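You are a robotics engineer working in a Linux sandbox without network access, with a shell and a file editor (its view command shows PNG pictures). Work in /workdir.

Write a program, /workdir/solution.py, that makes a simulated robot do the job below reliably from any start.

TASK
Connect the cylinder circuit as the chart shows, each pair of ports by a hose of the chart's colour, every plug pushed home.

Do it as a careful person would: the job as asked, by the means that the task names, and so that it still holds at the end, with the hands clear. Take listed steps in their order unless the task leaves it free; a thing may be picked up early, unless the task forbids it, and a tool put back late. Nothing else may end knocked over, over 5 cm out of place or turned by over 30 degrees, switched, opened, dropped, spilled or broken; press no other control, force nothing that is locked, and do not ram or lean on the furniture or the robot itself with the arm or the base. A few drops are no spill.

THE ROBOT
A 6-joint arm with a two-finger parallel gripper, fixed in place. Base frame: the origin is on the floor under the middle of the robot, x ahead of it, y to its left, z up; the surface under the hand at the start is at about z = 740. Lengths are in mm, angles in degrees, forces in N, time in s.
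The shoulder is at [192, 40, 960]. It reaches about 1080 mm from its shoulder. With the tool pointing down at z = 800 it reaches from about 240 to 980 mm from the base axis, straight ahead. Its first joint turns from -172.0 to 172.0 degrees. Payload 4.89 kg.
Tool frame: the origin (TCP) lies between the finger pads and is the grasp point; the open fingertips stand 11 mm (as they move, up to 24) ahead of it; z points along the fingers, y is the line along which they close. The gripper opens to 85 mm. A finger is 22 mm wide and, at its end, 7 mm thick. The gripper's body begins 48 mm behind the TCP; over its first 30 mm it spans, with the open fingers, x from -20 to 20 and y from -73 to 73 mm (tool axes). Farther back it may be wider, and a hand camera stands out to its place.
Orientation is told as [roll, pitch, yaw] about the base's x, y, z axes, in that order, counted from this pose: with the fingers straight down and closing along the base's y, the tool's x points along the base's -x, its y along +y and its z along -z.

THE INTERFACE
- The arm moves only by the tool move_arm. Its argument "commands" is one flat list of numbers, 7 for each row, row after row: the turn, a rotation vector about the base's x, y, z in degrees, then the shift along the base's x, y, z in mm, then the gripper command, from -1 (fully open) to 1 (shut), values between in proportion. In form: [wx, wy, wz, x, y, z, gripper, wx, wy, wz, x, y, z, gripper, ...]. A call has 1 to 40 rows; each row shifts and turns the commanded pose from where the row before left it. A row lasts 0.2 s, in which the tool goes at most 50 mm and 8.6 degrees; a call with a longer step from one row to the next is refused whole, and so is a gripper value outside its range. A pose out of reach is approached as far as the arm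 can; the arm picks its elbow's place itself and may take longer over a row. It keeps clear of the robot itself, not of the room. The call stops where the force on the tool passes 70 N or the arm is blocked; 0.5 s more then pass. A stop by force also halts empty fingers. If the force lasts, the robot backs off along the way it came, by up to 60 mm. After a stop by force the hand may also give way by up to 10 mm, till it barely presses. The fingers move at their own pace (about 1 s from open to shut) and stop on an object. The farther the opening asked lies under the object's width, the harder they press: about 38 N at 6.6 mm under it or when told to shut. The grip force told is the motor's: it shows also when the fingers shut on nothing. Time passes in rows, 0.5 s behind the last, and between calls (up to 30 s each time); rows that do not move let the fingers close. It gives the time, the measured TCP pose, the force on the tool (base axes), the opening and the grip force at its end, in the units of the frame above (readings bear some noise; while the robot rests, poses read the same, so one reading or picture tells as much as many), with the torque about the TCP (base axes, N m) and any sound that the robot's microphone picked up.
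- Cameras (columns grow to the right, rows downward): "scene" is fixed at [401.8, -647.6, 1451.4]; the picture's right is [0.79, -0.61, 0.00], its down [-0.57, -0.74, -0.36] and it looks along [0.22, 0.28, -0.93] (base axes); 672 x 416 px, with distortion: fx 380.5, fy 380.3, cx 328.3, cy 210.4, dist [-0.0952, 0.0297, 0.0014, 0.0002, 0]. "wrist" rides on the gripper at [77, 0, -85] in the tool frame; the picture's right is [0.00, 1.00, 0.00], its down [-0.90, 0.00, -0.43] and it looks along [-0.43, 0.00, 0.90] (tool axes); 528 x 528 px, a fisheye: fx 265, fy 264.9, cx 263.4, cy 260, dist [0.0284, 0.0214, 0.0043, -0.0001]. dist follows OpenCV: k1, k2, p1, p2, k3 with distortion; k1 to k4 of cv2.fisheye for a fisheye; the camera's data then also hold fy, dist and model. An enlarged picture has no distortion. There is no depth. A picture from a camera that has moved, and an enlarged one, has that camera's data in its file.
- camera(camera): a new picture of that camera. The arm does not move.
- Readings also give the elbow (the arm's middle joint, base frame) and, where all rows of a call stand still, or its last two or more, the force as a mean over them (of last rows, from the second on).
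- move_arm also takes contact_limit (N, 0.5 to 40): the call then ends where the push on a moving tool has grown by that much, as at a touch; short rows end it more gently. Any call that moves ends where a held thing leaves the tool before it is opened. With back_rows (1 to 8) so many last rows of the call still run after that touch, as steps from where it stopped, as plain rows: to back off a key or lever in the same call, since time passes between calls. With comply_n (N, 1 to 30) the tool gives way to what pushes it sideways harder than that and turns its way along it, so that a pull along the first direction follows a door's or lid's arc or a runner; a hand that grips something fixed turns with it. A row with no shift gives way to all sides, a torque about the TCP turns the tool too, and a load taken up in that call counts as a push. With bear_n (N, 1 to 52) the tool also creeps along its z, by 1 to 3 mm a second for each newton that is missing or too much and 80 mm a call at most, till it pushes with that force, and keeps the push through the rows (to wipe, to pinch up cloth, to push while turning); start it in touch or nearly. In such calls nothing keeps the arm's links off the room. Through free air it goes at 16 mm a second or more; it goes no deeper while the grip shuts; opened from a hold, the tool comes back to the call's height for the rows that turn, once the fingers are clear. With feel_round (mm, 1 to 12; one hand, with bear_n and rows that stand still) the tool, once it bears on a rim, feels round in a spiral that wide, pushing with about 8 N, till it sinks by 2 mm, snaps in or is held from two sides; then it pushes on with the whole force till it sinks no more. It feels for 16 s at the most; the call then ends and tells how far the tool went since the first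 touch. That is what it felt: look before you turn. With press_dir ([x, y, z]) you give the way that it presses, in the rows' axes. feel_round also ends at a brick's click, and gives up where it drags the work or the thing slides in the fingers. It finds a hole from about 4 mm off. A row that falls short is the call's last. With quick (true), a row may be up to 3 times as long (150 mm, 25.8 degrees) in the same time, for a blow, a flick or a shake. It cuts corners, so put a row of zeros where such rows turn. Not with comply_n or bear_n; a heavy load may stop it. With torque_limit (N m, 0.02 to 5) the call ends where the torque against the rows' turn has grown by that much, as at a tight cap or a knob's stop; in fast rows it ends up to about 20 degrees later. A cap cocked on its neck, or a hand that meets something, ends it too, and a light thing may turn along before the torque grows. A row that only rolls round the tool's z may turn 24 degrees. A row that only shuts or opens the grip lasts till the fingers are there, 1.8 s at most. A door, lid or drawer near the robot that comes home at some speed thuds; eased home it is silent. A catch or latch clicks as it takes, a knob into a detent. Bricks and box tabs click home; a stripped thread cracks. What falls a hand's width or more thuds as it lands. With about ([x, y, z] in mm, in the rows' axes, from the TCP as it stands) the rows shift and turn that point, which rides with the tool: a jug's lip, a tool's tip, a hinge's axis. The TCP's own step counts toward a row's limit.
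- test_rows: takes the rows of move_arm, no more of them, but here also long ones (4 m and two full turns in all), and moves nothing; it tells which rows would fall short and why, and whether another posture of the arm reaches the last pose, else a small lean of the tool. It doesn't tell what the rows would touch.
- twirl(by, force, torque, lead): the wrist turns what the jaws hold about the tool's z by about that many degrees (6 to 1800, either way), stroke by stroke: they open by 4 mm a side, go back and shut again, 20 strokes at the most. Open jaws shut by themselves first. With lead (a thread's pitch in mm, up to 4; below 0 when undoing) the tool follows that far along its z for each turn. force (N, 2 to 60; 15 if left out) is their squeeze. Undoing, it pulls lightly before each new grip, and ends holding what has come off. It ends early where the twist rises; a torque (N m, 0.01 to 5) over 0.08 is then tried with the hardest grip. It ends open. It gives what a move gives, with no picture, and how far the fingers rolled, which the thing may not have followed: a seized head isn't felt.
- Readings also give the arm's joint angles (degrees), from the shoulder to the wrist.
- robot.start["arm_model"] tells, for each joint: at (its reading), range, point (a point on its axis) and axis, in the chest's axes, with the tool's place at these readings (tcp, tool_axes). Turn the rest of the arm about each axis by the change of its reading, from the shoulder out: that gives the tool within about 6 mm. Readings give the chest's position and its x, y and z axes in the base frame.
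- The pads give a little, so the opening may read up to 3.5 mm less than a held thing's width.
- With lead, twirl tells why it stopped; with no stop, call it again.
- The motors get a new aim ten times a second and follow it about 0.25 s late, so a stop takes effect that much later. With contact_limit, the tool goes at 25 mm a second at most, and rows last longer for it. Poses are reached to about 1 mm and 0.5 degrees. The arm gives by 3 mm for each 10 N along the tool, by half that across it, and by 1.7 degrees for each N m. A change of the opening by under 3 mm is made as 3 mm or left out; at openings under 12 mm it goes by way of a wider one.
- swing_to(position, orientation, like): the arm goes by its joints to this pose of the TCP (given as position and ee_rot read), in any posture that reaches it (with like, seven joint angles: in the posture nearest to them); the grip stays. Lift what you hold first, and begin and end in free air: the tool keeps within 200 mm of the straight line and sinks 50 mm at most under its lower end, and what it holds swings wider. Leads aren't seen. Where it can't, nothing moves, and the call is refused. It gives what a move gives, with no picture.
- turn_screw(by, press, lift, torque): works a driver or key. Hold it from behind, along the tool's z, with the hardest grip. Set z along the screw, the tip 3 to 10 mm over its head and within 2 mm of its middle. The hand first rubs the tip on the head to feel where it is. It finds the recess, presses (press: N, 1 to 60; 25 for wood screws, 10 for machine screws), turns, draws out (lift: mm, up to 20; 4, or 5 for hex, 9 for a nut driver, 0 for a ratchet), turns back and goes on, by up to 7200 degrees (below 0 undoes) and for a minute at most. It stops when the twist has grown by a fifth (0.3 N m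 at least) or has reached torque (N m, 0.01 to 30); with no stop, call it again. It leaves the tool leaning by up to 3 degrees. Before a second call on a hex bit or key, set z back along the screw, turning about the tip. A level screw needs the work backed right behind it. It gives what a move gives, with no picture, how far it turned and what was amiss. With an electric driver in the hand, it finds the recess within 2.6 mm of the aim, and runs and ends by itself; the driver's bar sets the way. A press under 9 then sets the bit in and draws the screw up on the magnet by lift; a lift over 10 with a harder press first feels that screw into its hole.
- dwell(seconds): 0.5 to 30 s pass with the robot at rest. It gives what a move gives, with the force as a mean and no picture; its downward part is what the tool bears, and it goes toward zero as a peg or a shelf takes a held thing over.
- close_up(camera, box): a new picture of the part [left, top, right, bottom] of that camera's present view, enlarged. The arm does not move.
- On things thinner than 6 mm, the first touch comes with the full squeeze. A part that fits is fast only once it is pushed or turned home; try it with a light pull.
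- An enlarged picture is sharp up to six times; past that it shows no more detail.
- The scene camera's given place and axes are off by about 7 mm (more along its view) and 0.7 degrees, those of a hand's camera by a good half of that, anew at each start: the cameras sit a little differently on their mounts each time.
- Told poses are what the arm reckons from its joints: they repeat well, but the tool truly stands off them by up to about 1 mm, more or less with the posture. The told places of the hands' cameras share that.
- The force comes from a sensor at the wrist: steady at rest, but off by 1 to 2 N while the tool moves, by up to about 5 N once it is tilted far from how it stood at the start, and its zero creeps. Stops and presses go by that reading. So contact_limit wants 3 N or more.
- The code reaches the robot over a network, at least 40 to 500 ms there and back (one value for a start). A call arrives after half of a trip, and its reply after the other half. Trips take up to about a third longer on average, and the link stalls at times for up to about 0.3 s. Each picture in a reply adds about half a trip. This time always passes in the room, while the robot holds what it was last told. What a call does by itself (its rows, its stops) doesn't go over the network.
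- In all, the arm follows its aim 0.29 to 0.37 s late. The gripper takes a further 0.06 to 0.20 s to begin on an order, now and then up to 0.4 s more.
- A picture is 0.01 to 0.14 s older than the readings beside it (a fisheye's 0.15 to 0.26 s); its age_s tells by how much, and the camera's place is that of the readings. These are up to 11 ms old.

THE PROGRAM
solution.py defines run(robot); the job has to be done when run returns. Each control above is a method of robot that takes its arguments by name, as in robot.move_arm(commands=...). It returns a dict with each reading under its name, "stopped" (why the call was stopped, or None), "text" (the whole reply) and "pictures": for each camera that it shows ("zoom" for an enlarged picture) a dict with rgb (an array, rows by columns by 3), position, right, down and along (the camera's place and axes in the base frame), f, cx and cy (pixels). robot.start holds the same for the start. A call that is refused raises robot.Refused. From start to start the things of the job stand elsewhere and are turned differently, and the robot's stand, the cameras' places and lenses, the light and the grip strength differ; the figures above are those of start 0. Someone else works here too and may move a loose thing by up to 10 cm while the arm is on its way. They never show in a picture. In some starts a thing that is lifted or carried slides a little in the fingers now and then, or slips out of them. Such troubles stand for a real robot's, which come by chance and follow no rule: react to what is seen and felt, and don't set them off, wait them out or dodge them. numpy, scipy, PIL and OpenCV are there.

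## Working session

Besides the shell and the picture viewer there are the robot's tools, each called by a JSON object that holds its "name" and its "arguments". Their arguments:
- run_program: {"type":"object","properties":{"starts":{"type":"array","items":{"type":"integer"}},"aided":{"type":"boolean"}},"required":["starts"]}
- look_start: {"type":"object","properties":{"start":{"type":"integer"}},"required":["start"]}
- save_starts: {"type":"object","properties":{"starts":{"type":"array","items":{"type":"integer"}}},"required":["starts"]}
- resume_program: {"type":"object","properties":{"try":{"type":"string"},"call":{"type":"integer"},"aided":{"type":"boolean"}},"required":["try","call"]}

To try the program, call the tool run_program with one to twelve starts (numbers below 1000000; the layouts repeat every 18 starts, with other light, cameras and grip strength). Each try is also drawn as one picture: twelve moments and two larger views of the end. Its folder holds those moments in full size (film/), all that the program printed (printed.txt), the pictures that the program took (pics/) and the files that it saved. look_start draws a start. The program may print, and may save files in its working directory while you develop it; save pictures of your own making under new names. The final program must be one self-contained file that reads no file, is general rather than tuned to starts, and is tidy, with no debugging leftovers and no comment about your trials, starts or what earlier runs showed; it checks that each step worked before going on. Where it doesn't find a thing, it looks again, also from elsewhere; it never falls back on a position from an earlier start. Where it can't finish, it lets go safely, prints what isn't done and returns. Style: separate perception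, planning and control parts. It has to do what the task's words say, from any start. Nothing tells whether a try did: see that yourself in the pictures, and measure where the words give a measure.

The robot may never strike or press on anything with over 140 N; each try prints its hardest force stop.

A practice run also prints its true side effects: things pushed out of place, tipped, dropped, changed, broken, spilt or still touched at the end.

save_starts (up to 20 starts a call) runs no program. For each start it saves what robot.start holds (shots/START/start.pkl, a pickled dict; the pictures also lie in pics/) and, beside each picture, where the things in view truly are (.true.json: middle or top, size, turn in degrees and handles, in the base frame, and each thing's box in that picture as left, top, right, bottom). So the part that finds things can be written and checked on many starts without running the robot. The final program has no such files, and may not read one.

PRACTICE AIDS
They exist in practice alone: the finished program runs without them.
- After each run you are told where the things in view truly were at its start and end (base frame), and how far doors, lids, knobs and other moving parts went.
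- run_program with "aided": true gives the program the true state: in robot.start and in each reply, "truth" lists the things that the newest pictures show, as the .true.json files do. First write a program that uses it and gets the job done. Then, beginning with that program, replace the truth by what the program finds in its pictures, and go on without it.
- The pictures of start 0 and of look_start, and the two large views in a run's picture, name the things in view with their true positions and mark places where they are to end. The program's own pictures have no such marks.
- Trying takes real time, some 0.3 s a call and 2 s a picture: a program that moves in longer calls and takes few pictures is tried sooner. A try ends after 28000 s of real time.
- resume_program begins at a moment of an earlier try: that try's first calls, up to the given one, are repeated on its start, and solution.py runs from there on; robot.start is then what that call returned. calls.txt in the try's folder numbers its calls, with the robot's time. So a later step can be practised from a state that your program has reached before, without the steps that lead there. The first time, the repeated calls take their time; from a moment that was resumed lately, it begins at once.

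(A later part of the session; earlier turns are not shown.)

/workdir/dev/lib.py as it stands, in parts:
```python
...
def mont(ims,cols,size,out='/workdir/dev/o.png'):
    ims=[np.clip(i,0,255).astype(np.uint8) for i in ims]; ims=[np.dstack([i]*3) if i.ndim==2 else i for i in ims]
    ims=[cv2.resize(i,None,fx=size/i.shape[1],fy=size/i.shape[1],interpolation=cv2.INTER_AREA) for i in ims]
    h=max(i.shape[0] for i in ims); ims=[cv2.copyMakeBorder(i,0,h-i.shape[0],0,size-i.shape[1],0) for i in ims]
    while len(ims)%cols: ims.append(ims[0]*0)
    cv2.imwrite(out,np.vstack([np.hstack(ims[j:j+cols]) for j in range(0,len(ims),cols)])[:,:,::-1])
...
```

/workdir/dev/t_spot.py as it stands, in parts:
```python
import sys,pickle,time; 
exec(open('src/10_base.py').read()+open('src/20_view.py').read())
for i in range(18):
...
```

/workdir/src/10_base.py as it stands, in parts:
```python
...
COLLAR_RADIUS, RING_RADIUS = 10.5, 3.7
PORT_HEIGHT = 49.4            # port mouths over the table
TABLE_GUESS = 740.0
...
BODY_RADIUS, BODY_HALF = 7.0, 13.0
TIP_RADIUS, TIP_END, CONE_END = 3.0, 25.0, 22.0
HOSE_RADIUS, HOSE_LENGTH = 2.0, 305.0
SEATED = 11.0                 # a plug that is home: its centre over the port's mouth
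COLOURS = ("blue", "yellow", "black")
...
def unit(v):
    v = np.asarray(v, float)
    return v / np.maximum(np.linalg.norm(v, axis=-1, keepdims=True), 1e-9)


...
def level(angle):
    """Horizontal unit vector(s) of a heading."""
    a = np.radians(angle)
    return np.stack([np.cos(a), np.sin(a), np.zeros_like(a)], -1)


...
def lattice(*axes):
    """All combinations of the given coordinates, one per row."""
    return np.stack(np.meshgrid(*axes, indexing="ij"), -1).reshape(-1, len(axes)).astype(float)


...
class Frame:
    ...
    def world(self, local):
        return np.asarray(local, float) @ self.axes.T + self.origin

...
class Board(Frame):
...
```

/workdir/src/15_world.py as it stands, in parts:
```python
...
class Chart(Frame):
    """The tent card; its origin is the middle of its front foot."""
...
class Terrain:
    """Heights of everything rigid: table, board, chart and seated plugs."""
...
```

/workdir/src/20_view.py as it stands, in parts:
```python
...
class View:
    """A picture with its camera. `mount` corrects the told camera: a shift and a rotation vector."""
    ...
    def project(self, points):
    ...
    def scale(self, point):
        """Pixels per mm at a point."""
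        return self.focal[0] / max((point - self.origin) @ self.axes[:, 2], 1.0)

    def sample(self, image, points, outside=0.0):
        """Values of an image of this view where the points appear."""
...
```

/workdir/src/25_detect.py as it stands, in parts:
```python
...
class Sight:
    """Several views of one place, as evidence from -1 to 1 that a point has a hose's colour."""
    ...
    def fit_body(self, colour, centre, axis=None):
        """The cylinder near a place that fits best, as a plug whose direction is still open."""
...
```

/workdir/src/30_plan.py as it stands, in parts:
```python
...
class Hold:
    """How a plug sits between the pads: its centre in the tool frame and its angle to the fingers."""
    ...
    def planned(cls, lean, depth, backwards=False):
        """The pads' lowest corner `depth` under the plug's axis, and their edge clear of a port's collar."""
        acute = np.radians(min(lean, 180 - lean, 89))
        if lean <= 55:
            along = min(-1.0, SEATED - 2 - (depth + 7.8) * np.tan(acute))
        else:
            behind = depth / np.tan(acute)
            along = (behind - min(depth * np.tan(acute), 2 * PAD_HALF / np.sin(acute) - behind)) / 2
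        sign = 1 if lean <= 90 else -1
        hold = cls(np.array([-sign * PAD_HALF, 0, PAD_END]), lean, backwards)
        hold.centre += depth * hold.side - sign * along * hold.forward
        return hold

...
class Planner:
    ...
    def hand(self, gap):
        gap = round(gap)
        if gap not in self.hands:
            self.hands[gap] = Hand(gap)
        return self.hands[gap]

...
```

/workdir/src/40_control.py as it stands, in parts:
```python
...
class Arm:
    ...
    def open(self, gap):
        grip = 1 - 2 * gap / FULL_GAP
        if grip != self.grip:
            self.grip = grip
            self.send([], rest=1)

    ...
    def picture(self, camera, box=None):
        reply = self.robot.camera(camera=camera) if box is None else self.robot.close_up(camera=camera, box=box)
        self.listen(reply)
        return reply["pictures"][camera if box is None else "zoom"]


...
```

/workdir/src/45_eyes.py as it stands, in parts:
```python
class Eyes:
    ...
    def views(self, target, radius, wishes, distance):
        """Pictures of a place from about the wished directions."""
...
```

```bash
cd /workdir && cut -c1-330 runs/008_start0/log.txt | head -120
```

```text
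  12   18 board Board(origin=array([ 539.9, -327.5,  789.6]), yaw=np.float64(-134.83017472913244)) [ 3.5 -0.6  0.2 -0.   0.   0.5] [-194.   -0.]
  16   24 chart 7 [  9.2 252.6 -49.4]
  22   36 survey [-290.   30.  -45.] blu[-289.2  -92.   -40.9] h-19 e-2 s0.74 L0.81|blu[-299.5   85.3  -40.4] h-13 e11 s0.73 L0.78|blu[-308.7   42.6  -40.2] h-10 e-11 s0.72 L0.78|blu[-303.2 -133.5  -41.5] h-18 e-3 s0.70 L0.81|yel[-249.8  -52.3  -40. ] h0 e-1 s0.74 L0.92|yel[-249.7   -8.7  -40. ] h0 e7 s0.73 L0.92|bla[-264.3  174
  28   52 survey [290.  30. -45.] blu[ 263.4 -127.7  -41. ] h177 e1 s0.81 L0.92|blu[264.5 -83.9 -40.9] h178 e1 s0.79 L0.92|yel[286.5 -36.3 -39.7] h-154 e4 s0.74 L0.94|yel[276.5   0.4 -40.3] h172 e-1 s0.73 L0.94|bla[270.  131.8 -42. ] h152 e0 s0.65 L0.85|bla[245.4  95.6 -41.9] h153 e0 s0.65 L0.85
  28   52 ===== ('valve 1', 'P2', 'blue')
  34   65 survey [-399.8   84.6  -45.7] blu[-308.5   43.1  -40. ] h-13 e4 s0.80 L0.89|blu[-299.4   85.7  -39.9] h-13 e2 s0.79 L0.89|blu[-301.8 -132.7  -39.2] h-25 e-10 s0.53 L0.91|blu[-288.1  -91.4  -39.3] h-18 e1 s0.51 L0.91|yel[-249.7   -8.2  -39.7] h0 e7 s0.62|bla[-264.2  174.4  -41.8] h-25 e0 s0.69 L0.73|bla[-246.9  214.   -
  40   81   fit 3 blu[-308.8   42.9  -40.5] h-12 e0 s0.86 L0.89 TRUE-est [ 0.8 -0.2 -2.1] yaw -53.0 tilt 90
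  43   91   fit 4 blu[-308.9   42.9  -40.5] h-12 e0 s0.86 L0.89 TRUE-est [ 0.9 -0.2 -2.1] yaw -53.0 tilt 90
  43   91   take lean 40 back 0 gap 27 cost 0.7 rpy [-10.8  49.4  24.8] q [ -9.5  75.7  26.1  63.2 125.1 -26.6]
  47   99   held 14.0 [0.3 0.  0.5]
  51  105   push valve 1 h -15 ring-model (side,y) [-0.2  0.3] TRUE-est [-1.8  0.6 -0.6] yaw -143.0 tilt 1
  52  108       [ 0.1 -0.3  3. ] [-2.2  1.3  0.7] 14.0 
  53  110       [ 0.4  0.1 -1.2] [-2.1  0.1  0.5] 14.0 stop
  54  111       [ 0.3 -0.1  4. ] [-2.1  0.3  0.6] 14.0 
  55  112       [ 1.2 -0.8  2.9] [-2.  -0.1  0.1] 14.0 
  56  115       [ 2.5 -0.4 -3.7] [-2.4 -0.6  4.8] 14.0 
  57  117    HEARD snap
  57  117       [  2.7  -0.6 -13.6] [-3.6 -0.9  9.8] 14.0 
  58  118       [  2.7  -0.5 -13.5] [-3.4  0.2  3.5] 14.0 
  66  133 survey [-149.7   42.9  -19.9] blu[-204.1   95.7  -37. ] h134 e-25 s0.72 L0.86>valve 1|blu[-289.1  -92.   -40.1] h-16 e7 s0.70|blu[-303.6 -134.   -40.9] h-14 e8 s0.44|yel[-250.    -8.9  -39.7] h0 e1 s0.72|yel[-250.   -52.5  -39.7] h0 e1 s0.72|bla[-264.9  174.6  -42.6] h-24 e0 s0.63 L0.32|bla[-247.7  214.8  -43.8] h-23 e
  72  147   fit 3 blu[-203.3   95.9  -37.2] h134 e-18 s0.84 L0.86>valve 1 TRUE-est [-0.2  0.3 -1.9] yaw 52.0 tilt 72
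  75  155   fit 4 blu[-203.4   95.6  -37.3] h134 e-18 s0.83 L0.86>valve 1 TRUE-est [-0.1  0.5 -1.8] yaw 52.0 tilt 72
  75  155   take lean 40 back 0 gap 27 cost 2.0 rpy [  26.9   27.4 -159.2] q [-31.1  46.4 106.9 190.9  87.5 135.6]
  80  164   held 14.0 [-0.8  0.   0.2]
  84  171   push P2 h -105 ring-model (side,y) [0.1 0.2] TRUE-est [-0.3  1.  -1.5] yaw 116.0 tilt 2
  85  174       [0.7 0.1 2.6] [ 0.5  0.1 -2.6] 14.0 
  86  176       [-0.6  0.  -0.6] [ 0.2  0.8 -2. ] 14.0 stop
  87  177       [-0.4 -0.1  4.3] [ 0.6  0.8 -3.4] 14.0 
  88  178       [-0.4 -1.7  2.9] [ 0.2  0.5 -2.7] 14.0 
  89  180       [-0.1 -2.  -1.9] [ 0.1  0.6 -2.9] 14.0 stop
  90  181       [-0.3 -1.6  3.3] [-0.1  1.4 -3.3] 14.0 
  91  183       [0.7 1.7 3.3] [-0.6  0.6 -2.9] 14.0 
  92  185       [ 0.7  1.8 -0.4] [ 0.   0.8 -2.4] 14.0 stop
  93  186       [0.6 1.4 4.4] [ 0.7  0.7 -3.7] 14.0 
  94  187       [-1.5  1.3  3.4] [ 0.   0.8 -3. ] 14.0 
  95  189       [-1.6  0.2 -0.3] [-0.3  0.8 -2.4] 14.0 stop
  96  190       [-1.4 -0.2  4.2] [ 0.4  1.3 -3.8] 14.0 
  97  192       [ 1.6 -0.4  3.2] [ 0.5  0.1 -3.2] 14.0 
  98  194       [ 1.5 -0.3 -0.6] [ 0.5  0.8 -2.1] 14.0 stop
  99  195       [1.5 0.4 4.5] [ 0.5  0.5 -3. ] 14.0 
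 100  196       [-1.4 -3.5  3.2] [ 0.2  0.9 -2.6] 14.0 
 101  198       [-0.8 -2.7 -1.2] [ 0.9  1.  -2.4] 14.0 stop
 102  199       [-0.9 -4.1  3.7] [ 0.1 -0.1 -2.9] 14.0 
 103  200       [1.2 3.7 2.8] [-0.6  0.  -2.6] 14.0 
 104  203       [ 0.3  3.1 -0.4] [ 0.9  0.9 -1.3] 14.0 stop
 105  204       [0.2 3.1 4.6] [ 0.3 -0.  -3.2] 14.0 
 105  204 SETBACK the tip does not find the port
 113  219 survey [-102.    47.8  -18.5] blu[-288.2  -92.3  -41.4] h-19 e-3 s0.84 L0.50|blu[-300.7 -132.6  -39.5] h-12 e8 s0.53 L0.50|blu[ 10.6 -61.2  -7.7] h-48 e2 s0.47 L0.89>valve 1|yel[-249.3  -52.8  -41. ] h0 e3 s0.82 L0.67|yel[-249.2   -9.1  -40.8] h0 e1 s0.81 L0.67|bla[-246.1  214.6  -42.7] h-24 e0 s0.71 L0.40|bla[-264.2  
 119  230   fit 3 blu[  9.6 -60.5  -7.8] h-48 e0 s0.69 L0.89>valve 1 TRUE-est [ 0.1 -1.  -0.8] yaw -93.0 tilt 91
 122  237   fit 4 blu[  9.5 -60.5  -7.9] h-48 e0 s0.73 L0.89>valve 1 TRUE-est [ 0.2 -0.9 -0.6] yaw -93.0 tilt 91
 122  237   take lean 50 back 0 gap 27 cost 6.5 rpy [-29.9  32.7 -29.5] q [-33.4  38.   95.  102.3 122.   -3.9]
 126  244   held 14.0 [-0.5  0.   0.8]
 130  250   push P2 h -105 ring-model (side,y) [0.5 0.3] TRUE-est [ 0.7  0.3 -1. ] yaw -178.0 tilt 4
 131  252       [0.3 0.2 3.1] [ 0.2 -0.1 -2.7] 14.0 
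 132  255       [-0.8  0.3 -3.4] [ 0.   0.1 -1. ] 14.0 stop
 133  256       [-1.   0.2  1.5] [-0.1  0.1 -3.6] 14.0 
 134  258       [ 0.2 -1.1  3.4] [ 0.6  0.5 -4.1] 14.0 
 135  260       [-1.  -1.1 -1.5] [ 0.3  0.6 -3.1] 14.0 stop
 136  261       [-0.7 -2.1  3.5] [ 0.1  0.1 -3.9] 14.0 
 137  262       [0.9 2.2 3.6] [ 0.5 -0.2 -3.7] 14.0 
 138  264       [ 0.5  1.9 -0.1] [-0.4  0.4 -2.3] 14.0 stop
 139  265       [0.6 1.7 4.9] [-0.3  0.  -3. ] 14.0 
 140  267       [-1.3  0.7  2.7] [ 0.4  0.3 -3.4] 14.0 
 141  269       [-1.5  0.4 -1.1] [ 0.2  0.4 -2.7] 14.0 stop
 142  270       [-1.5  0.4  4.2] [ 0.   0.4 -4. ] 14.0 
 143  271       [ 0.8 -0.5  3.2] [ 0.1  0.6 -3.8] 14.0 
 144  273       [ 1.3 -0.3 -0.9] [-0.2  0.8 -1.9] 14.0 stop
 145  274       [ 1.  -0.3  4.1] [-0.1  0.2 -2.8] 14.0 
 146  276       [-0.5 -2.4  3.2] [ 0.4  0.6 -3.2] 14.0 
 147  278       [-1.2 -3.3 -0.2] [ 0.7 -0.  -2.2] 14.0 stop
 148  279       [-1.5 -3.4  4.9] [ 0.1 -0.4 -3. ] 14.0 
 149  280       [1.  3.  2.8] [ 0.5 -0.5 -3.4] 14.0 
 150  282       [ 0.8  3.1 -0.1] [ 0.   0.1 -2.4] 14.0 stop
 151  283       [1.6 3.3 4.4] [-0.7  0.9 -4.1] 14.0 
 151  283 SETBACK the tip does not find the port
 159  296 survey [  5.3 -30.6  -3.9] blu[ 11.1 -59.7  -6.1] h-64 e17 s0.61 L0.85>valve 1|blu[264.5 -83.  -39.2] h174 e12 s0.48|blu[ 263.3 -126.7  -39.9] h175 e11 s0.41|yel[-249.7  -53.1  -41.6] h0 e3 s0.50 L0.31|yel[-249.6   -9.3  -41.4] h0 e3 s0.48 L0.31|yel[277.1   0.6 -40.6] h173 e3 s0.44|yel[286.  -35.4 -39.1] h-152 e0 s0.43
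 165  307   fit 3 blu[ 10.8 -58.9  -8.1] h-61 e0 s0.75 L0.85>valve 1 TRUE-est [-0.1 -1.6 -1.5] yaw -107.0 tilt 92
 168  314   fit 4 blu[ 10.7 -59.   -8.1] h-61 e0 s0.77 L0.85>valve 1 TRUE-est [-0.  -1.5 -1.5] yaw -107.0 tilt 92
 168  314   take lean 50 back 0 gap 27 cost 6.3 rpy [-30.   33.  -42.9] q [-36.1  40.5  88.9  93.4 116.2   6.3]
 172  321   held 14.3 [-0.4  0.   0.8]
 176  326   push P2 h -105 ring-model (side,y) [0.3 0.2] TRUE-est [ 0.8  0.  -1.6] yaw -127.0 tilt 4
 177  329       [-0.2 -0.4  3.6] [ 0.1  0.4 -3.2] 14.3 
 178  332       [-0.9  0.3 -1.9] [-0.4  0.4 -2.6] 14.0 stop
 179  332       [-0.2 -0.2  3. ] [-0.4  0.7 -3.4] 14.0 
 180  334       [ 0.1 -1.7  3. ] [ 0.4  0.9 -3.1] 14.0 
 181  336       [-0.5 -0.9 -1.4] [ 0.6  0.1 -3.5] 14.0 stop
 182  337       [-0.4 -2.3  3.9] [-0.7 -0.3 -2.8] 14.0 
 183  338       [0.2 1.9 2.4] [ 0.8 -0.3 -2.5] 14.0 
 184  341       [0.2 2.  0.2] [-0.9  0.8 -1.7] 14.0 stop
 185  342       [0.6 2.  5.1] [-0.1  0.2 -3.8] 14.0 
 186  343       [-1.4  0.8  3.3] [ 0.4 -0.  -3.5] 14.0 
 187  345       [-1.   0.9 -0.6] [ 0.7 -2.   0. ] 14.0 stop
 188  346       [-1.4  0.2  4.2] [ 0.1 -0.3 -3.7] 14.0 
 189  348       [1.6 0.5 3.2] [ 0.1  0.5 -3.6] 14.0 
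 190  350       [ 1.7 -0.1  0.3] [ 0.4  0.8 -2.5] 14.0 stop
 191  351       [ 1.6 -0.1  5.3] [ 0.4  0.4 -4.2] 14.0 
 192  352       [-0.9 -3.5  2.4] [-0.6  0.9 -2.9] 14.0 
 193  354       [-1.1 -3.3  0.5] [-0.1  1.  -1.6] 14.0 stop
 194  355       [-1.  -3.5  5.1] [ 0.2  0.6 -4.5] 14.0 
 195  356       [0.9 3.4 3.3] [ 0.4 -0.  -2.9] 14.0 
 196  358       [0.8 3.4 0.2] [-0.6  0.1 -2.9] 14.0 stop
 197  360       [0.8 3.4 5.3] [-0.1  1.  -4.2] 14.0 
 197  360 SETBACK the tip does not find the port
 205  373 survey [  5.6 -29.9  -3.1] blu[265.6 -83.8 -41.9] h177 e5 s0.69|blu[-289.   -92.8  -42.4] h-15 e6 s0.53|blu[ 264.2 -127.3  -41.9] h176 e9 s0.41|yel[-250.6  -53.4  -42.8] h0 e2 s0.49 L0.33|yel[-250.6   -9.5  -42.8] h0 e2 s0.48 L0.33|yel[276.9   0.9 -40.6] h173 e5 s0.43|yel[276.4 -36.5 -32.6] h-59 e-64 s0.41
 211  389   fit 3 blu[264.7 -84.6 -40.9] h178 e0 s0.86 TRUE-est [-0.8  0.  -1.7] yaw 133.0 tilt 90
 214  397   fit 4 blu[264.6 -84.7 -40.9] h178 e0 s0.86 TRUE-est [-0.8  0.1 -1.7] yaw 133.0 tilt 90
 214  397   take lean 40 back 0 gap 27 cost 0.2 rpy [  -0.1   50.4 -136.3] q [-94.4  38.5 102.5  99.   59.1  29.7]
 218  404   held 14.0 [-0.1  0.   0.7]
 222  412   push P2 h -105 ring-model (side,y) [0. 0.] TRUE-est [ 0.6  1.8 -0.8] yaw -61.0 tilt 1
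 223  414       [-0.8  2.5 12.9] [ 0.3  0.7 20.5] 14.0 
 224  416       [-0.7  1.6 10. ] [ 0.5 -0.2 -2.2] 14.0 stop
 225  417       [-0.6  1.6 15.3] [-0.2 -0.2 -2.7] 14.0 
 226  419       [-0.5  0.4  9.8] [ 0.2  1.9 12.2] 14.0 
 227  420       [-0.3 -0.2 10. ] [ 0.5  0.4 -0.8] 14.0 stop
 228  421       [-0.  -0.5 13.9] [ 0.5  0.4 -2.7] 14.0 
 229  423       [ 0.2  3.6 10.1] [ 1.4  1.  14.6] 14.0 
 230  424       [ 0.1  2.9 10.4] [ 1.1 -0.1 -0.2] 14.0 stop
 231  425       [-0.2  2.3 14. ] [-0.1 -0.2 -3.8] 14.0 
 232  427       [-2.4  1.8  9.8] [ 0.6  2.3 12.5] 14.0 
 233  428       [-2.4  1.7 10. ] [ 0.5 -0.1 -1.4] 14.0 stop
```

View /workdir/runs/008_start0/film.png

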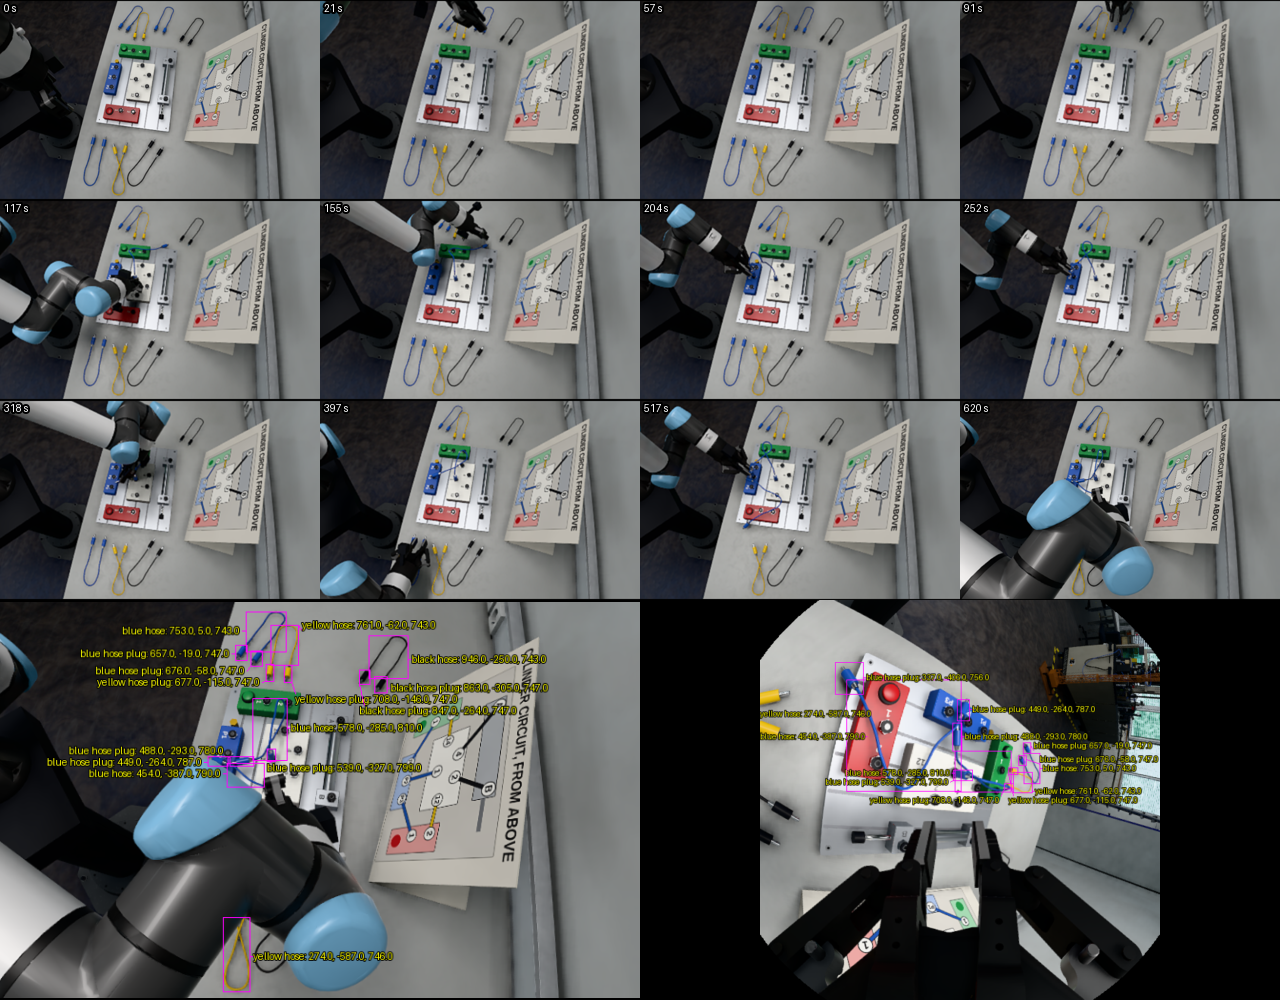

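```bash
cd /workdir && sed -n 3p runs/008_start0/log.txt | cut -c300-; tail -1 runs/008_start0/log.txt; cat >> dev/lib.py <<'EOF'
np.set_printoptions(precision=2, suppress=True, linewidth=200)
def rec(run): return pickle.load(open(glob.glob(f'/workdir/runs/{run}*/rec.pkl')[0],'rb'))
def rview(r):
    p=dict(r['view']['pic']); p['rgb']=cv2.imdecode(p['rgb'],cv2.IMREAD_UNCHANGED)
    return View(p,r['mount'],r['balance'],r['view']['target'],r['view']['hand'])
def rterrain(r):
    o,y,e,c,s=r['terrain']; T=Terrain(Board(o,y),e,None if c is None else Chart(*c)); T.seated=dict(s); return T
def outline(im,v,c,a,col=(255,0,0)):
    e1=unit(np.cross(a,c-v.origin)); e2=np.cross(a,e1); t=np.radians(np.arange(0,360,15.))[:,None]
    for s,r in ((-13,7),(13,7),(25,3)):
        for q in v.project(c+s*a+r*(np.cos(t)*e1+np.sin(t)*e2)): cv2.circle(im,tuple(np.clip(q,-999,999).astype(int)),1,col,-1)
    for sg in (-1,1):
        for q in v.project(c+np.arange(-13,14,4.)[:,None]*a+sg*7*e1): cv2.circle(im,tuple(np.clip(q,-999,999).astype(int)),1,col,-1)
    return im
def u8(v): return np.clip(v.rgb,0,255).astype(np.uint8).copy()
EOF
cat > /tmp/t.py <<'EOF'
exec(open('/workdir/dev/lib.py').read())
R=[r for r in rec('008') if r['tag']=='view' and r['radius'] in (50,35,27,25)]
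print([(r['call'],r['radius']) for r in R][:30])
ims=[]
for r in R[:7]+R[7:12]:
    v=rview(r); im=u8(v)
    if r['call']<45:
        a=level(-143.-3.5); outline(im,v,np.array([786,-140,747.])-1.5*a,a)
        im=im[100:428,100:428] if r['radius']==50 else im
    ims.append(im)
mont(ims,4,400)
EOF
python3 /tmp/t.py
```

```text
 e7 s0.73 L0.92|bla[-264.3  174.2  -42.1] h-23 e1 s0.71|bla[-247.2  213.   -40. ] h-15 e-18 s0.49
 345  620 END cpu 24
[(36, 50), (38, 50), (40, 50), (43, 35), (48, 27), (50, 27), (51, 25), (68, 50), (70, 50), (72, 50), (75, 35), (81, 27), (83, 27), (84, 25), (115, 50), (117, 50), (119, 50), (122, 35), (127, 27), (129, 27), (130, 25), (161, 50), (163, 50), (165, 50), (168, 35), (173, 27), (175, 27), (176, 25), (207, 50), (209, 50)]
```

View /workdir/dev/o.png

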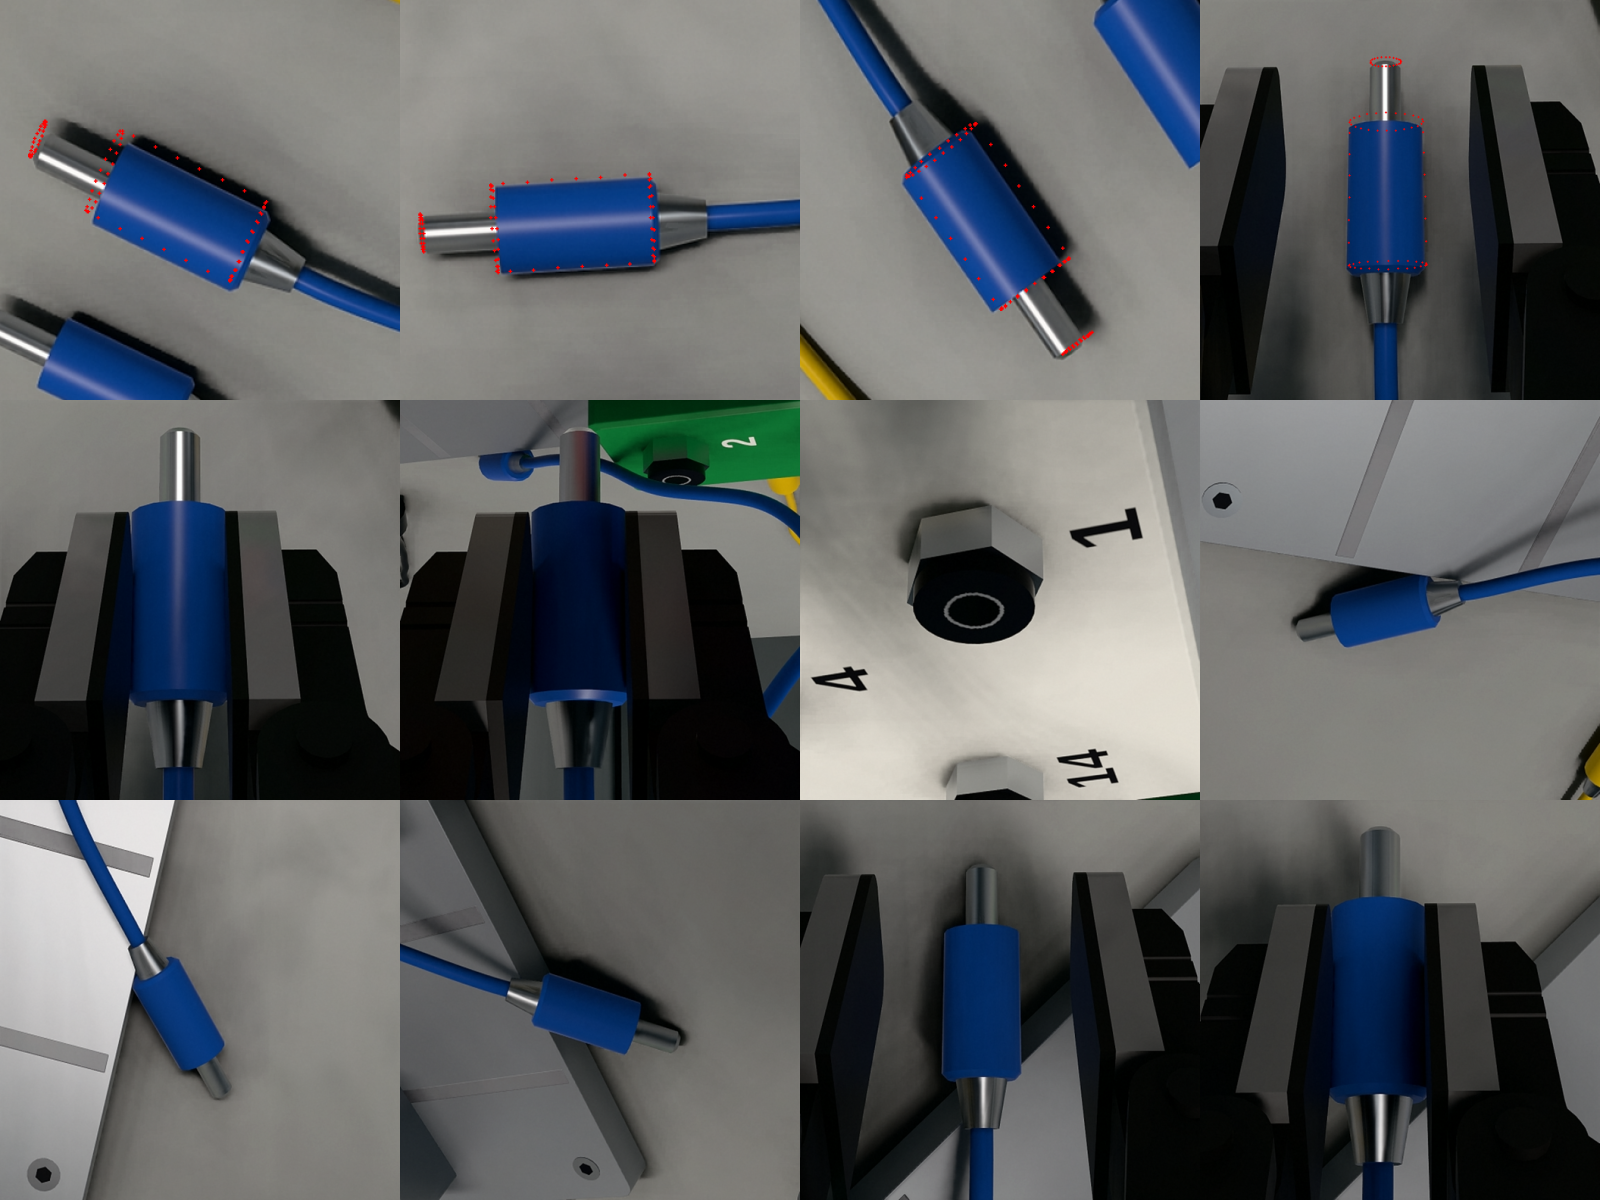

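```bash
cd /workdir && cat > /tmp/t.py <<'EOF'
exec(open('/workdir/dev/lib.py').read())
R={r['call']:r for r in rec('008') if r['tag']=='view'}
ims=[]
for c in (43,48):
    v=rview(R[c]); im=(255*(np.clip(v.rgb,0,255)/255)**.6).astype(np.uint8); pos,rot,gap=v.hand
    im=cv2.resize(im,None,fx=1.5,fy=1.5,interpolation=cv2.INTER_CUBIC)
    for y in (-gap/2,gap/2,-gap/2-7.5,gap/2+7.5):
        for z in np.arange(24,-15,-2.):
            q=(v.project(pos+rot@[11,y,z])+.5)*1.5-.5; cv2.circle(im,tuple(np.rint(q).astype(int)),1,(255,0,0),-1)
    h=R[c]['hold']
    if h:
        H=Hold(**h); print(H)
        for s,r in ((25,2.2),(24.2,3),(13,7),(-12,7),(-13,6),(-13,4.4),(-22,2.6)):
            for t in np.radians(np.arange(-90,91,15)):
                q=(v.project(pos+rot@(H.centre+s*H.axis+r*(np.cos(t)*H.side+np.sin(t)*np.array([0,1,0]))))+.5)*1.5-.5; cv2.circle(im,tuple(np.rint(q).astype(int)),1,(0,255,0),-1)
    print((v.origin-pos)@rot, v.focal, v.centre, gap, v.picture.get('age_s'))
    ims.append(im)
mont(ims,2,792)
EOF
python3 /tmp/t.py
```

```text
[ 77.65   3.7  -84.98] [1185.6 1185.6] [265.8 -58.2] 27.3 0.188
Hold(centre=array([-4.49,  0.  , 22.58]), lean=40, backwards=False)
[ 77.74   3.66 -85.1 ] [1264.3 1264.3] [271.2  -5. ] 14.0 0.177
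```

View /workdir/dev/o.png

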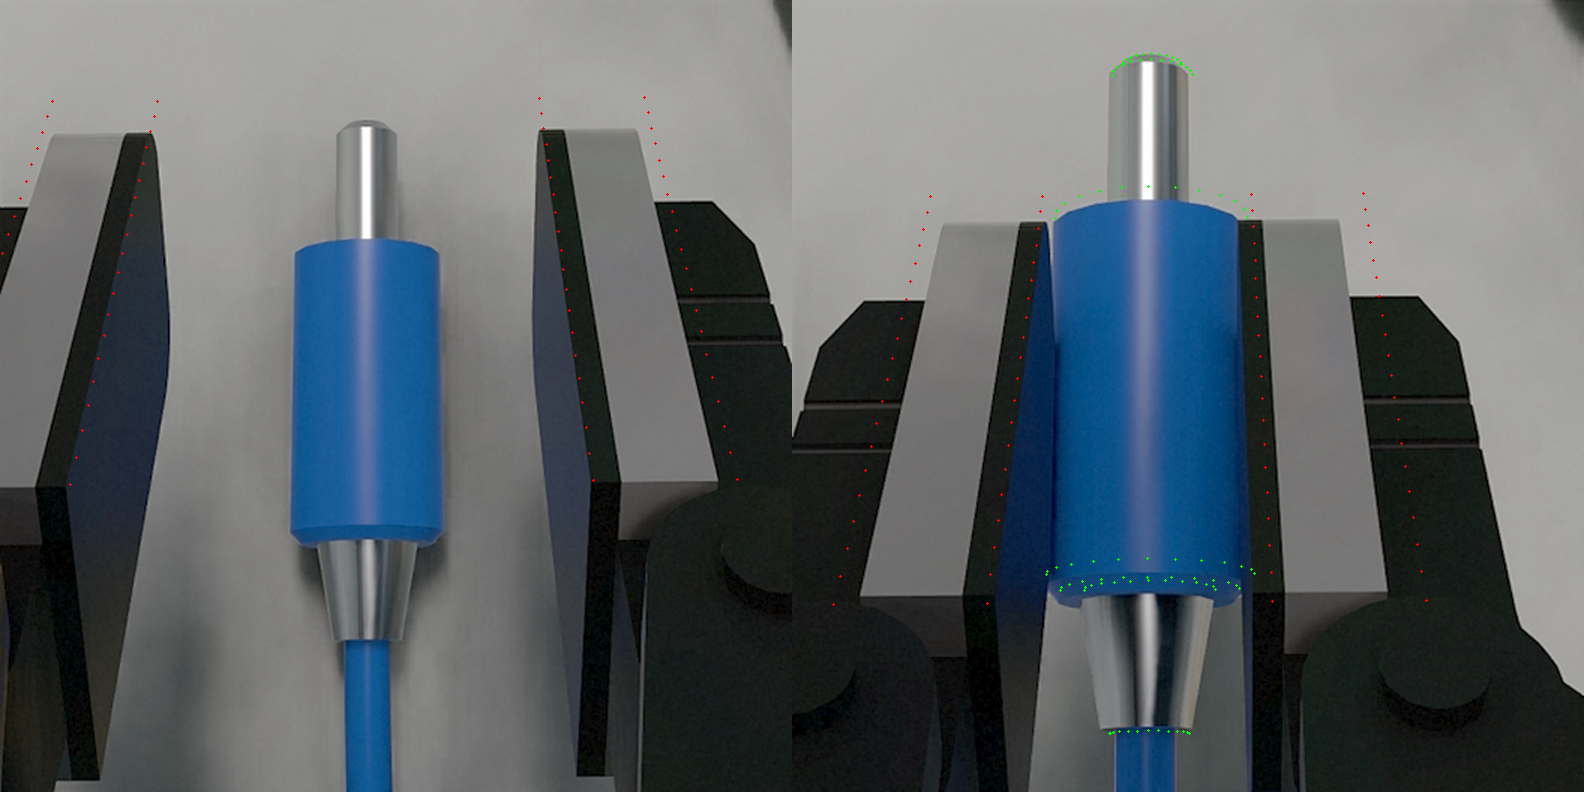

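```bash
cd /workdir && cat > /tmp/t.py <<'EOF'
exec(open('/workdir/dev/lib.py').read())
# measure the axial marks on side-on views, in a rectified strip through the fitted axis
Rr=rec('008'); R={r['call']:r for r in Rr if r['tag']=='view'}
ims=[]
for calls,c0,h in (((36,38,40),(-308.8,42.9,-40.5),-12),((207,209,211),(264.7,-84.6,-40.9),178)):
    T=rterrain(R[calls[0]]); V=[rview(R[c]) for c in calls]
    p=Sight(V,T).fit_body('blue',T.board.world(c0),level(T.board.yaw+h))
    for v in V:
        e1=unit(np.cross(p.axis,v.origin-p.centre)); s=np.arange(-30,32,.05); y=np.arange(-9,9,.05)
        P=p.centre+s[None,:,None]*p.axis+y[:,None,None]*e1
        im=v.sample(v.rgb,P); im=(255*(np.clip(im,0,255)/255)**.7).astype(np.uint8)
        for k in (-22,-21,-13,-12,13,25,26): cv2.line(im,(int((k+30)*20),0),(int((k+30)*20),25),(255,0,0),1); cv2.line(im,(int((k+30)*20),170),(int((k+30)*20),190),(255,0,0),1)
        for k in (-7,-4.5,-3,3,4.5,7):
            for x in range(0,1240,20): cv2.circle(im,(x,int((k+9)*20)),1,(0,255,0),-1)
        print((v.origin-p.centre)@p.axis); ims.append(im)
mont([ims[i] for i in (0,1,4,5)],1,1240)
EOF
python3 /tmp/t.py
```

```text
-16.554597983561653
-3.1990267735103886
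9.389889877896275
19.487019270398203
1.8502910226669131
-20.126391199430262
```

View /workdir/dev/o.png

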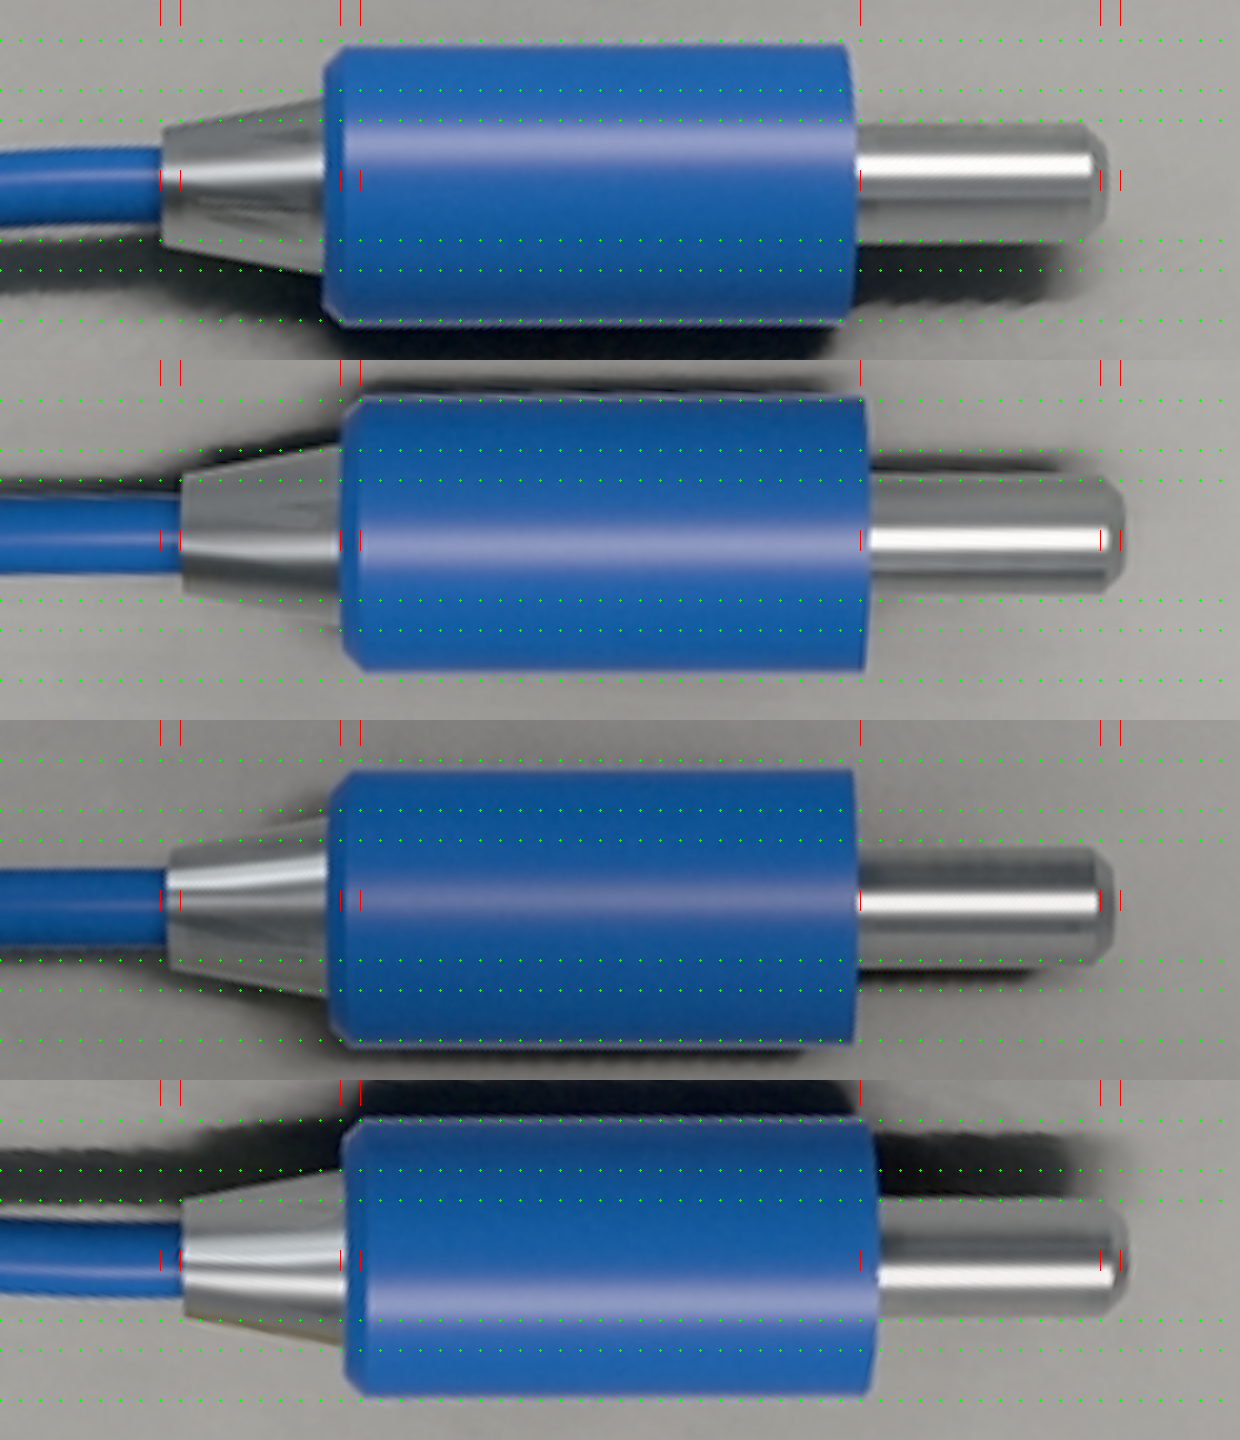

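```bash
cd /workdir && python3 - <<'EOF'
import re
p='src/10_base.py'; s=open(p).read()
s=s.replace('PORT_HEIGHT = 49.4 ','PORT_HEIGHT = 48.2 ').replace('3.0, 25.0, 22.0','3.0, 26.0, 21.0').replace('SEATED = 11.0 ','SEATED = 13.0 ')
open(p,'w').write(s)
p='src/30_plan.py'; s=open(p).read()
s=s.replace('SEATED - 2 - (depth + 7.8)','SEATED - 3 - (depth + 7.8)')
open(p,'w').write(s)
EOF
cat > src/27_hand.py <<'EOF'


def plug_edges():
    """A plug's edges as seen from its side: along, towards the camera, across; and whether each is a rim."""
    rims = [(26, 2.0, 50, 6), (25, 3.0, 50, 4), (13, 7.0, 60, 10), (-12, 7.0, 45, 2), (-13, 4.5, 60, 10),
            (-21, 2.5, 50, 8)]
    points = []
    for along, radius, spread, count in rims:
        angles = np.radians(np.linspace(-spread, spread, count))
        points += [(along, radius * np.cos(a), radius * np.sin(a)) for a in angles]
    rim_count = len(points)
    for (first, last), radii, count in (((14.5, 24.5), (3, 3), 6), ((-11, 12), (7, 7), 6), ((-14, -20), (4.3, 3.2), 3)):
        for along, radius in np.linspace((first, radii[0]), (last, radii[1]), count):
            points += [(along, radius ** 2 / 125, side * radius) for side in (-1, 1)]
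    return np.array(points), np.arange(len(points)) < rim_count


def fit_held(views, centre, lean):
    """The centre (tool frame) and lean of a held plug from its edges, near expected ones; and a score."""
    edges, is_rim = plug_edges()
    axis = np.array([np.sin(np.radians(lean)), 0, np.cos(np.radians(lean))])
    moves = np.array([axis, np.cross((0, 1, 0), axis), (0, 1, 0)])

    def sharpness(view, blur):
        if ("edges", blur) not in view.cache:
            sigma = blur * view.scale(view.target)
            smooth = cv2.GaussianBlur(np.sqrt(view.rgb + 6), (0, 0), sigma)
            steps = [np.linalg.norm(g, axis=2) * sigma for g in np.gradient(smooth, axis=(0, 1))]
            steps = [np.maximum(a - 0.4 * b, 0) for a, b in (steps, steps[::-1])]
            view.cache["edges", blur] = [(step / (step + 0.7)).astype(np.float32) for step in steps]
        return view.cache["edges", blur]

    def score(trials, blur):
        tilt, yaw = np.radians(lean + trials[:, 3]), np.radians(trials[:, 4])
        axes = np.stack([np.sin(tilt), yaw, np.cos(tilt)], 1)
        sides = np.cross((0, 1, 0), axes)
        points = edges @ np.stack([axes, sides, np.cross(axes, sides)], 1) + (centre + trials[:, :3] @ moves)[:, None]
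        total = 0.0
        for view in views:
            seen = points @ view.hand[1].T + view.hand[0]
            rims, flanks = sharpness(view, blur)
            total += view.sample(rims, seen[:, is_rim]).sum(1) + view.sample(flanks, seen[:, ~is_rim]).sum(1)
        return total / len(views) / len(edges)

    def prior(trials):
        return 0.004 * np.log1p((trials / (3.0, 1.5, 0.6, 3.0, 1.0)) ** 2).sum(1)

    rng = np.random.default_rng(0)
    trials = lattice(np.arange(-10, 10.1, 0.3), np.arange(-6, 6.1, 1.5), (-0.6, -0.3, 0, 0.3, 0.6),
                     np.arange(-20, 21, 5), [0])
    trials = trials[np.argsort(prior(trials) - score(trials, 0.3))[:40]]
    for spread in (1.0, 0.8, 0.6, 0.5, 0.4, 0.3, 0.2, 0.2):
        steps = rng.normal(size=(1200, 5)) * spread * (0.2, 1.0, 0.15, 2.5, 0.6)
        sight = (views[0].origin - views[0].hand[0]) @ views[0].hand[1] - centre
        steps[:, 0] += steps[:, 1] * (sight @ moves[0]) / (sight @ moves[1])
        trials = np.repeat(trials, 30, axis=0) + steps
        trials = trials[np.argsort(prior(trials) - score(trials, 0.2 if spread > 0.6 else 0.12))[:40]]
    best = trials[:10].mean(0)
    return centre + best[:3] @ moves, lean + best[3], float(score(best[None], 0.12)[0])
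EOF
cat > dev/t_held.py <<'EOF'
exec(open('/workdir/dev/lib.py').read())
ims=[]
for run in sys.argv[1:]:
  for r in rec(run):
    if r['tag']=='view' and r['radius']==27:
        v=rview(r); H=Hold(**{k:r['hold'][k] for k in ('centre','lean','backwards')})
        if H.backwards or H.lean>55: continue
        t=time.time(); c,l,s=fit_held([v],H.centre,H.lean); F=Hold(c,l); d=F.tip-H.tip
        print(run,r['call'],'lean %.0f'%H.lean,'dlean %.1f'%(l-H.lean),'tip ax,side,y',np.array([d@H.axis,d@H.side,d[1]]),'s %.2f'%s,'%.1fs'%(time.time()-t))
        im=(255*(np.clip(v.rgb,0,255)/255)**.6).astype(np.uint8); e,_=plug_edges()
        for q in v.project((c+e@np.array([F.axis,F.side,(0,1,0)]))@v.hand[1].T+v.hand[0]): cv2.circle(im,tuple(np.rint(q).astype(int)),1,(255,0,0),-1)
        ims.append(im[:,150:378])
mont(ims[:14],7,228)
EOF
python3 dev/t_held.py 008; grep -E "push|held" runs/008_start0/log.txt | cut -c1-150
```

```text
008 48 lean 40 dlean 0.6 tip ax,side,y [-0.65 -0.66 -0.3 ] s 0.52 0.4s
008 50 lean 40 dlean 0.7 tip ax,side,y [-1.16 -2.06  0.2 ] s 0.55 0.3s
008 81 lean 40 dlean -1.8 tip ax,side,y [-0.56 -1.23  0.04] s 0.49 0.3s
008 83 lean 40 dlean -1.5 tip ax,side,y [-0.96 -2.02  0.3 ] s 0.58 0.3s
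008 127 lean 50 dlean 2.4 tip ax,side,y [-0.24  1.26 -0.82] s 0.58 0.3s
008 129 lean 50 dlean 2.9 tip ax,side,y [-1.06  0.76  0.06] s 0.60 0.3s
008 173 lean 50 dlean 0.8 tip ax,side,y [ 0.46  0.77 -0.94] s 0.56 0.3s
008 175 lean 50 dlean 0.7 tip ax,side,y [-0.33 -0.05 -0.28] s 0.59 0.4s
008 219 lean 40 dlean -0.4 tip ax,side,y [ 0.27 -1.23 -0.72] s 0.56 0.3s
008 221 lean 40 dlean 0.0 tip ax,side,y [-1.1  -1.22  0.1 ] s 0.58 0.3s
008 264 lean 45 dlean -1.2 tip ax,side,y [ 0.09 -1.   -0.26] s 0.54 0.4s
008 266 lean 45 dlean -1.4 tip ax,side,y [-1.02 -1.63  0.36] s 0.59 0.3s
008 310 lean 35 dlean -11.4 tip ax,side,y [ -0.01 -11.01  -0.15] s 0.46 0.3s
008 312 lean 35 dlean -15.4 tip ax,side,y [ -1.73 -10.96   0.01] s 0.53 0.3s
  47   99   held 14.0 [0.3 0.  0.5]
  51  105   push valve 1 h -15 ring-model (side,y) [-0.2  0.3] TRUE-est [-1.8  0.6 -0.6] yaw -143.0 tilt 1
  80  164   held 14.0 [-0.8  0.   0.2]
  84  171   push P2 h -105 ring-model (side,y) [0.1 0.2] TRUE-est [-0.3  1.  -1.5] yaw 116.0 tilt 2
 126  244   held 14.0 [-0.5  0.   0.8]
 130  250   push P2 h -105 ring-model (side,y) [0.5 0.3] TRUE-est [ 0.7  0.3 -1. ] yaw -178.0 tilt 4
 172  321   held 14.3 [-0.4  0.   0.8]
 176  326   push P2 h -105 ring-model (side,y) [0.3 0.2] TRUE-est [ 0.8  0.  -1.6] yaw -127.0 tilt 4
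 218  404   held 14.0 [-0.1  0.   0.7]
 222  412   push P2 h -105 ring-model (side,y) [0. 0.] TRUE-est [ 0.6  1.8 -0.8] yaw -61.0 tilt 1
 263  483   held 14.0 [0.5 0.  0.5]
 267  488   push P2 h -105 ring-model (side,y) [-0.2  0.1] TRUE-est [-0.4  1.2 -1.5] yaw -147.0 tilt 2
 309  561   held 13.5 [-0.2  0.   0.9]
 313  565   push P2 h -85 ring-model (side,y) [-0.1  0.4] TRUE-est [-0.1  3.  -1. ] yaw -142.0 tilt 16
```

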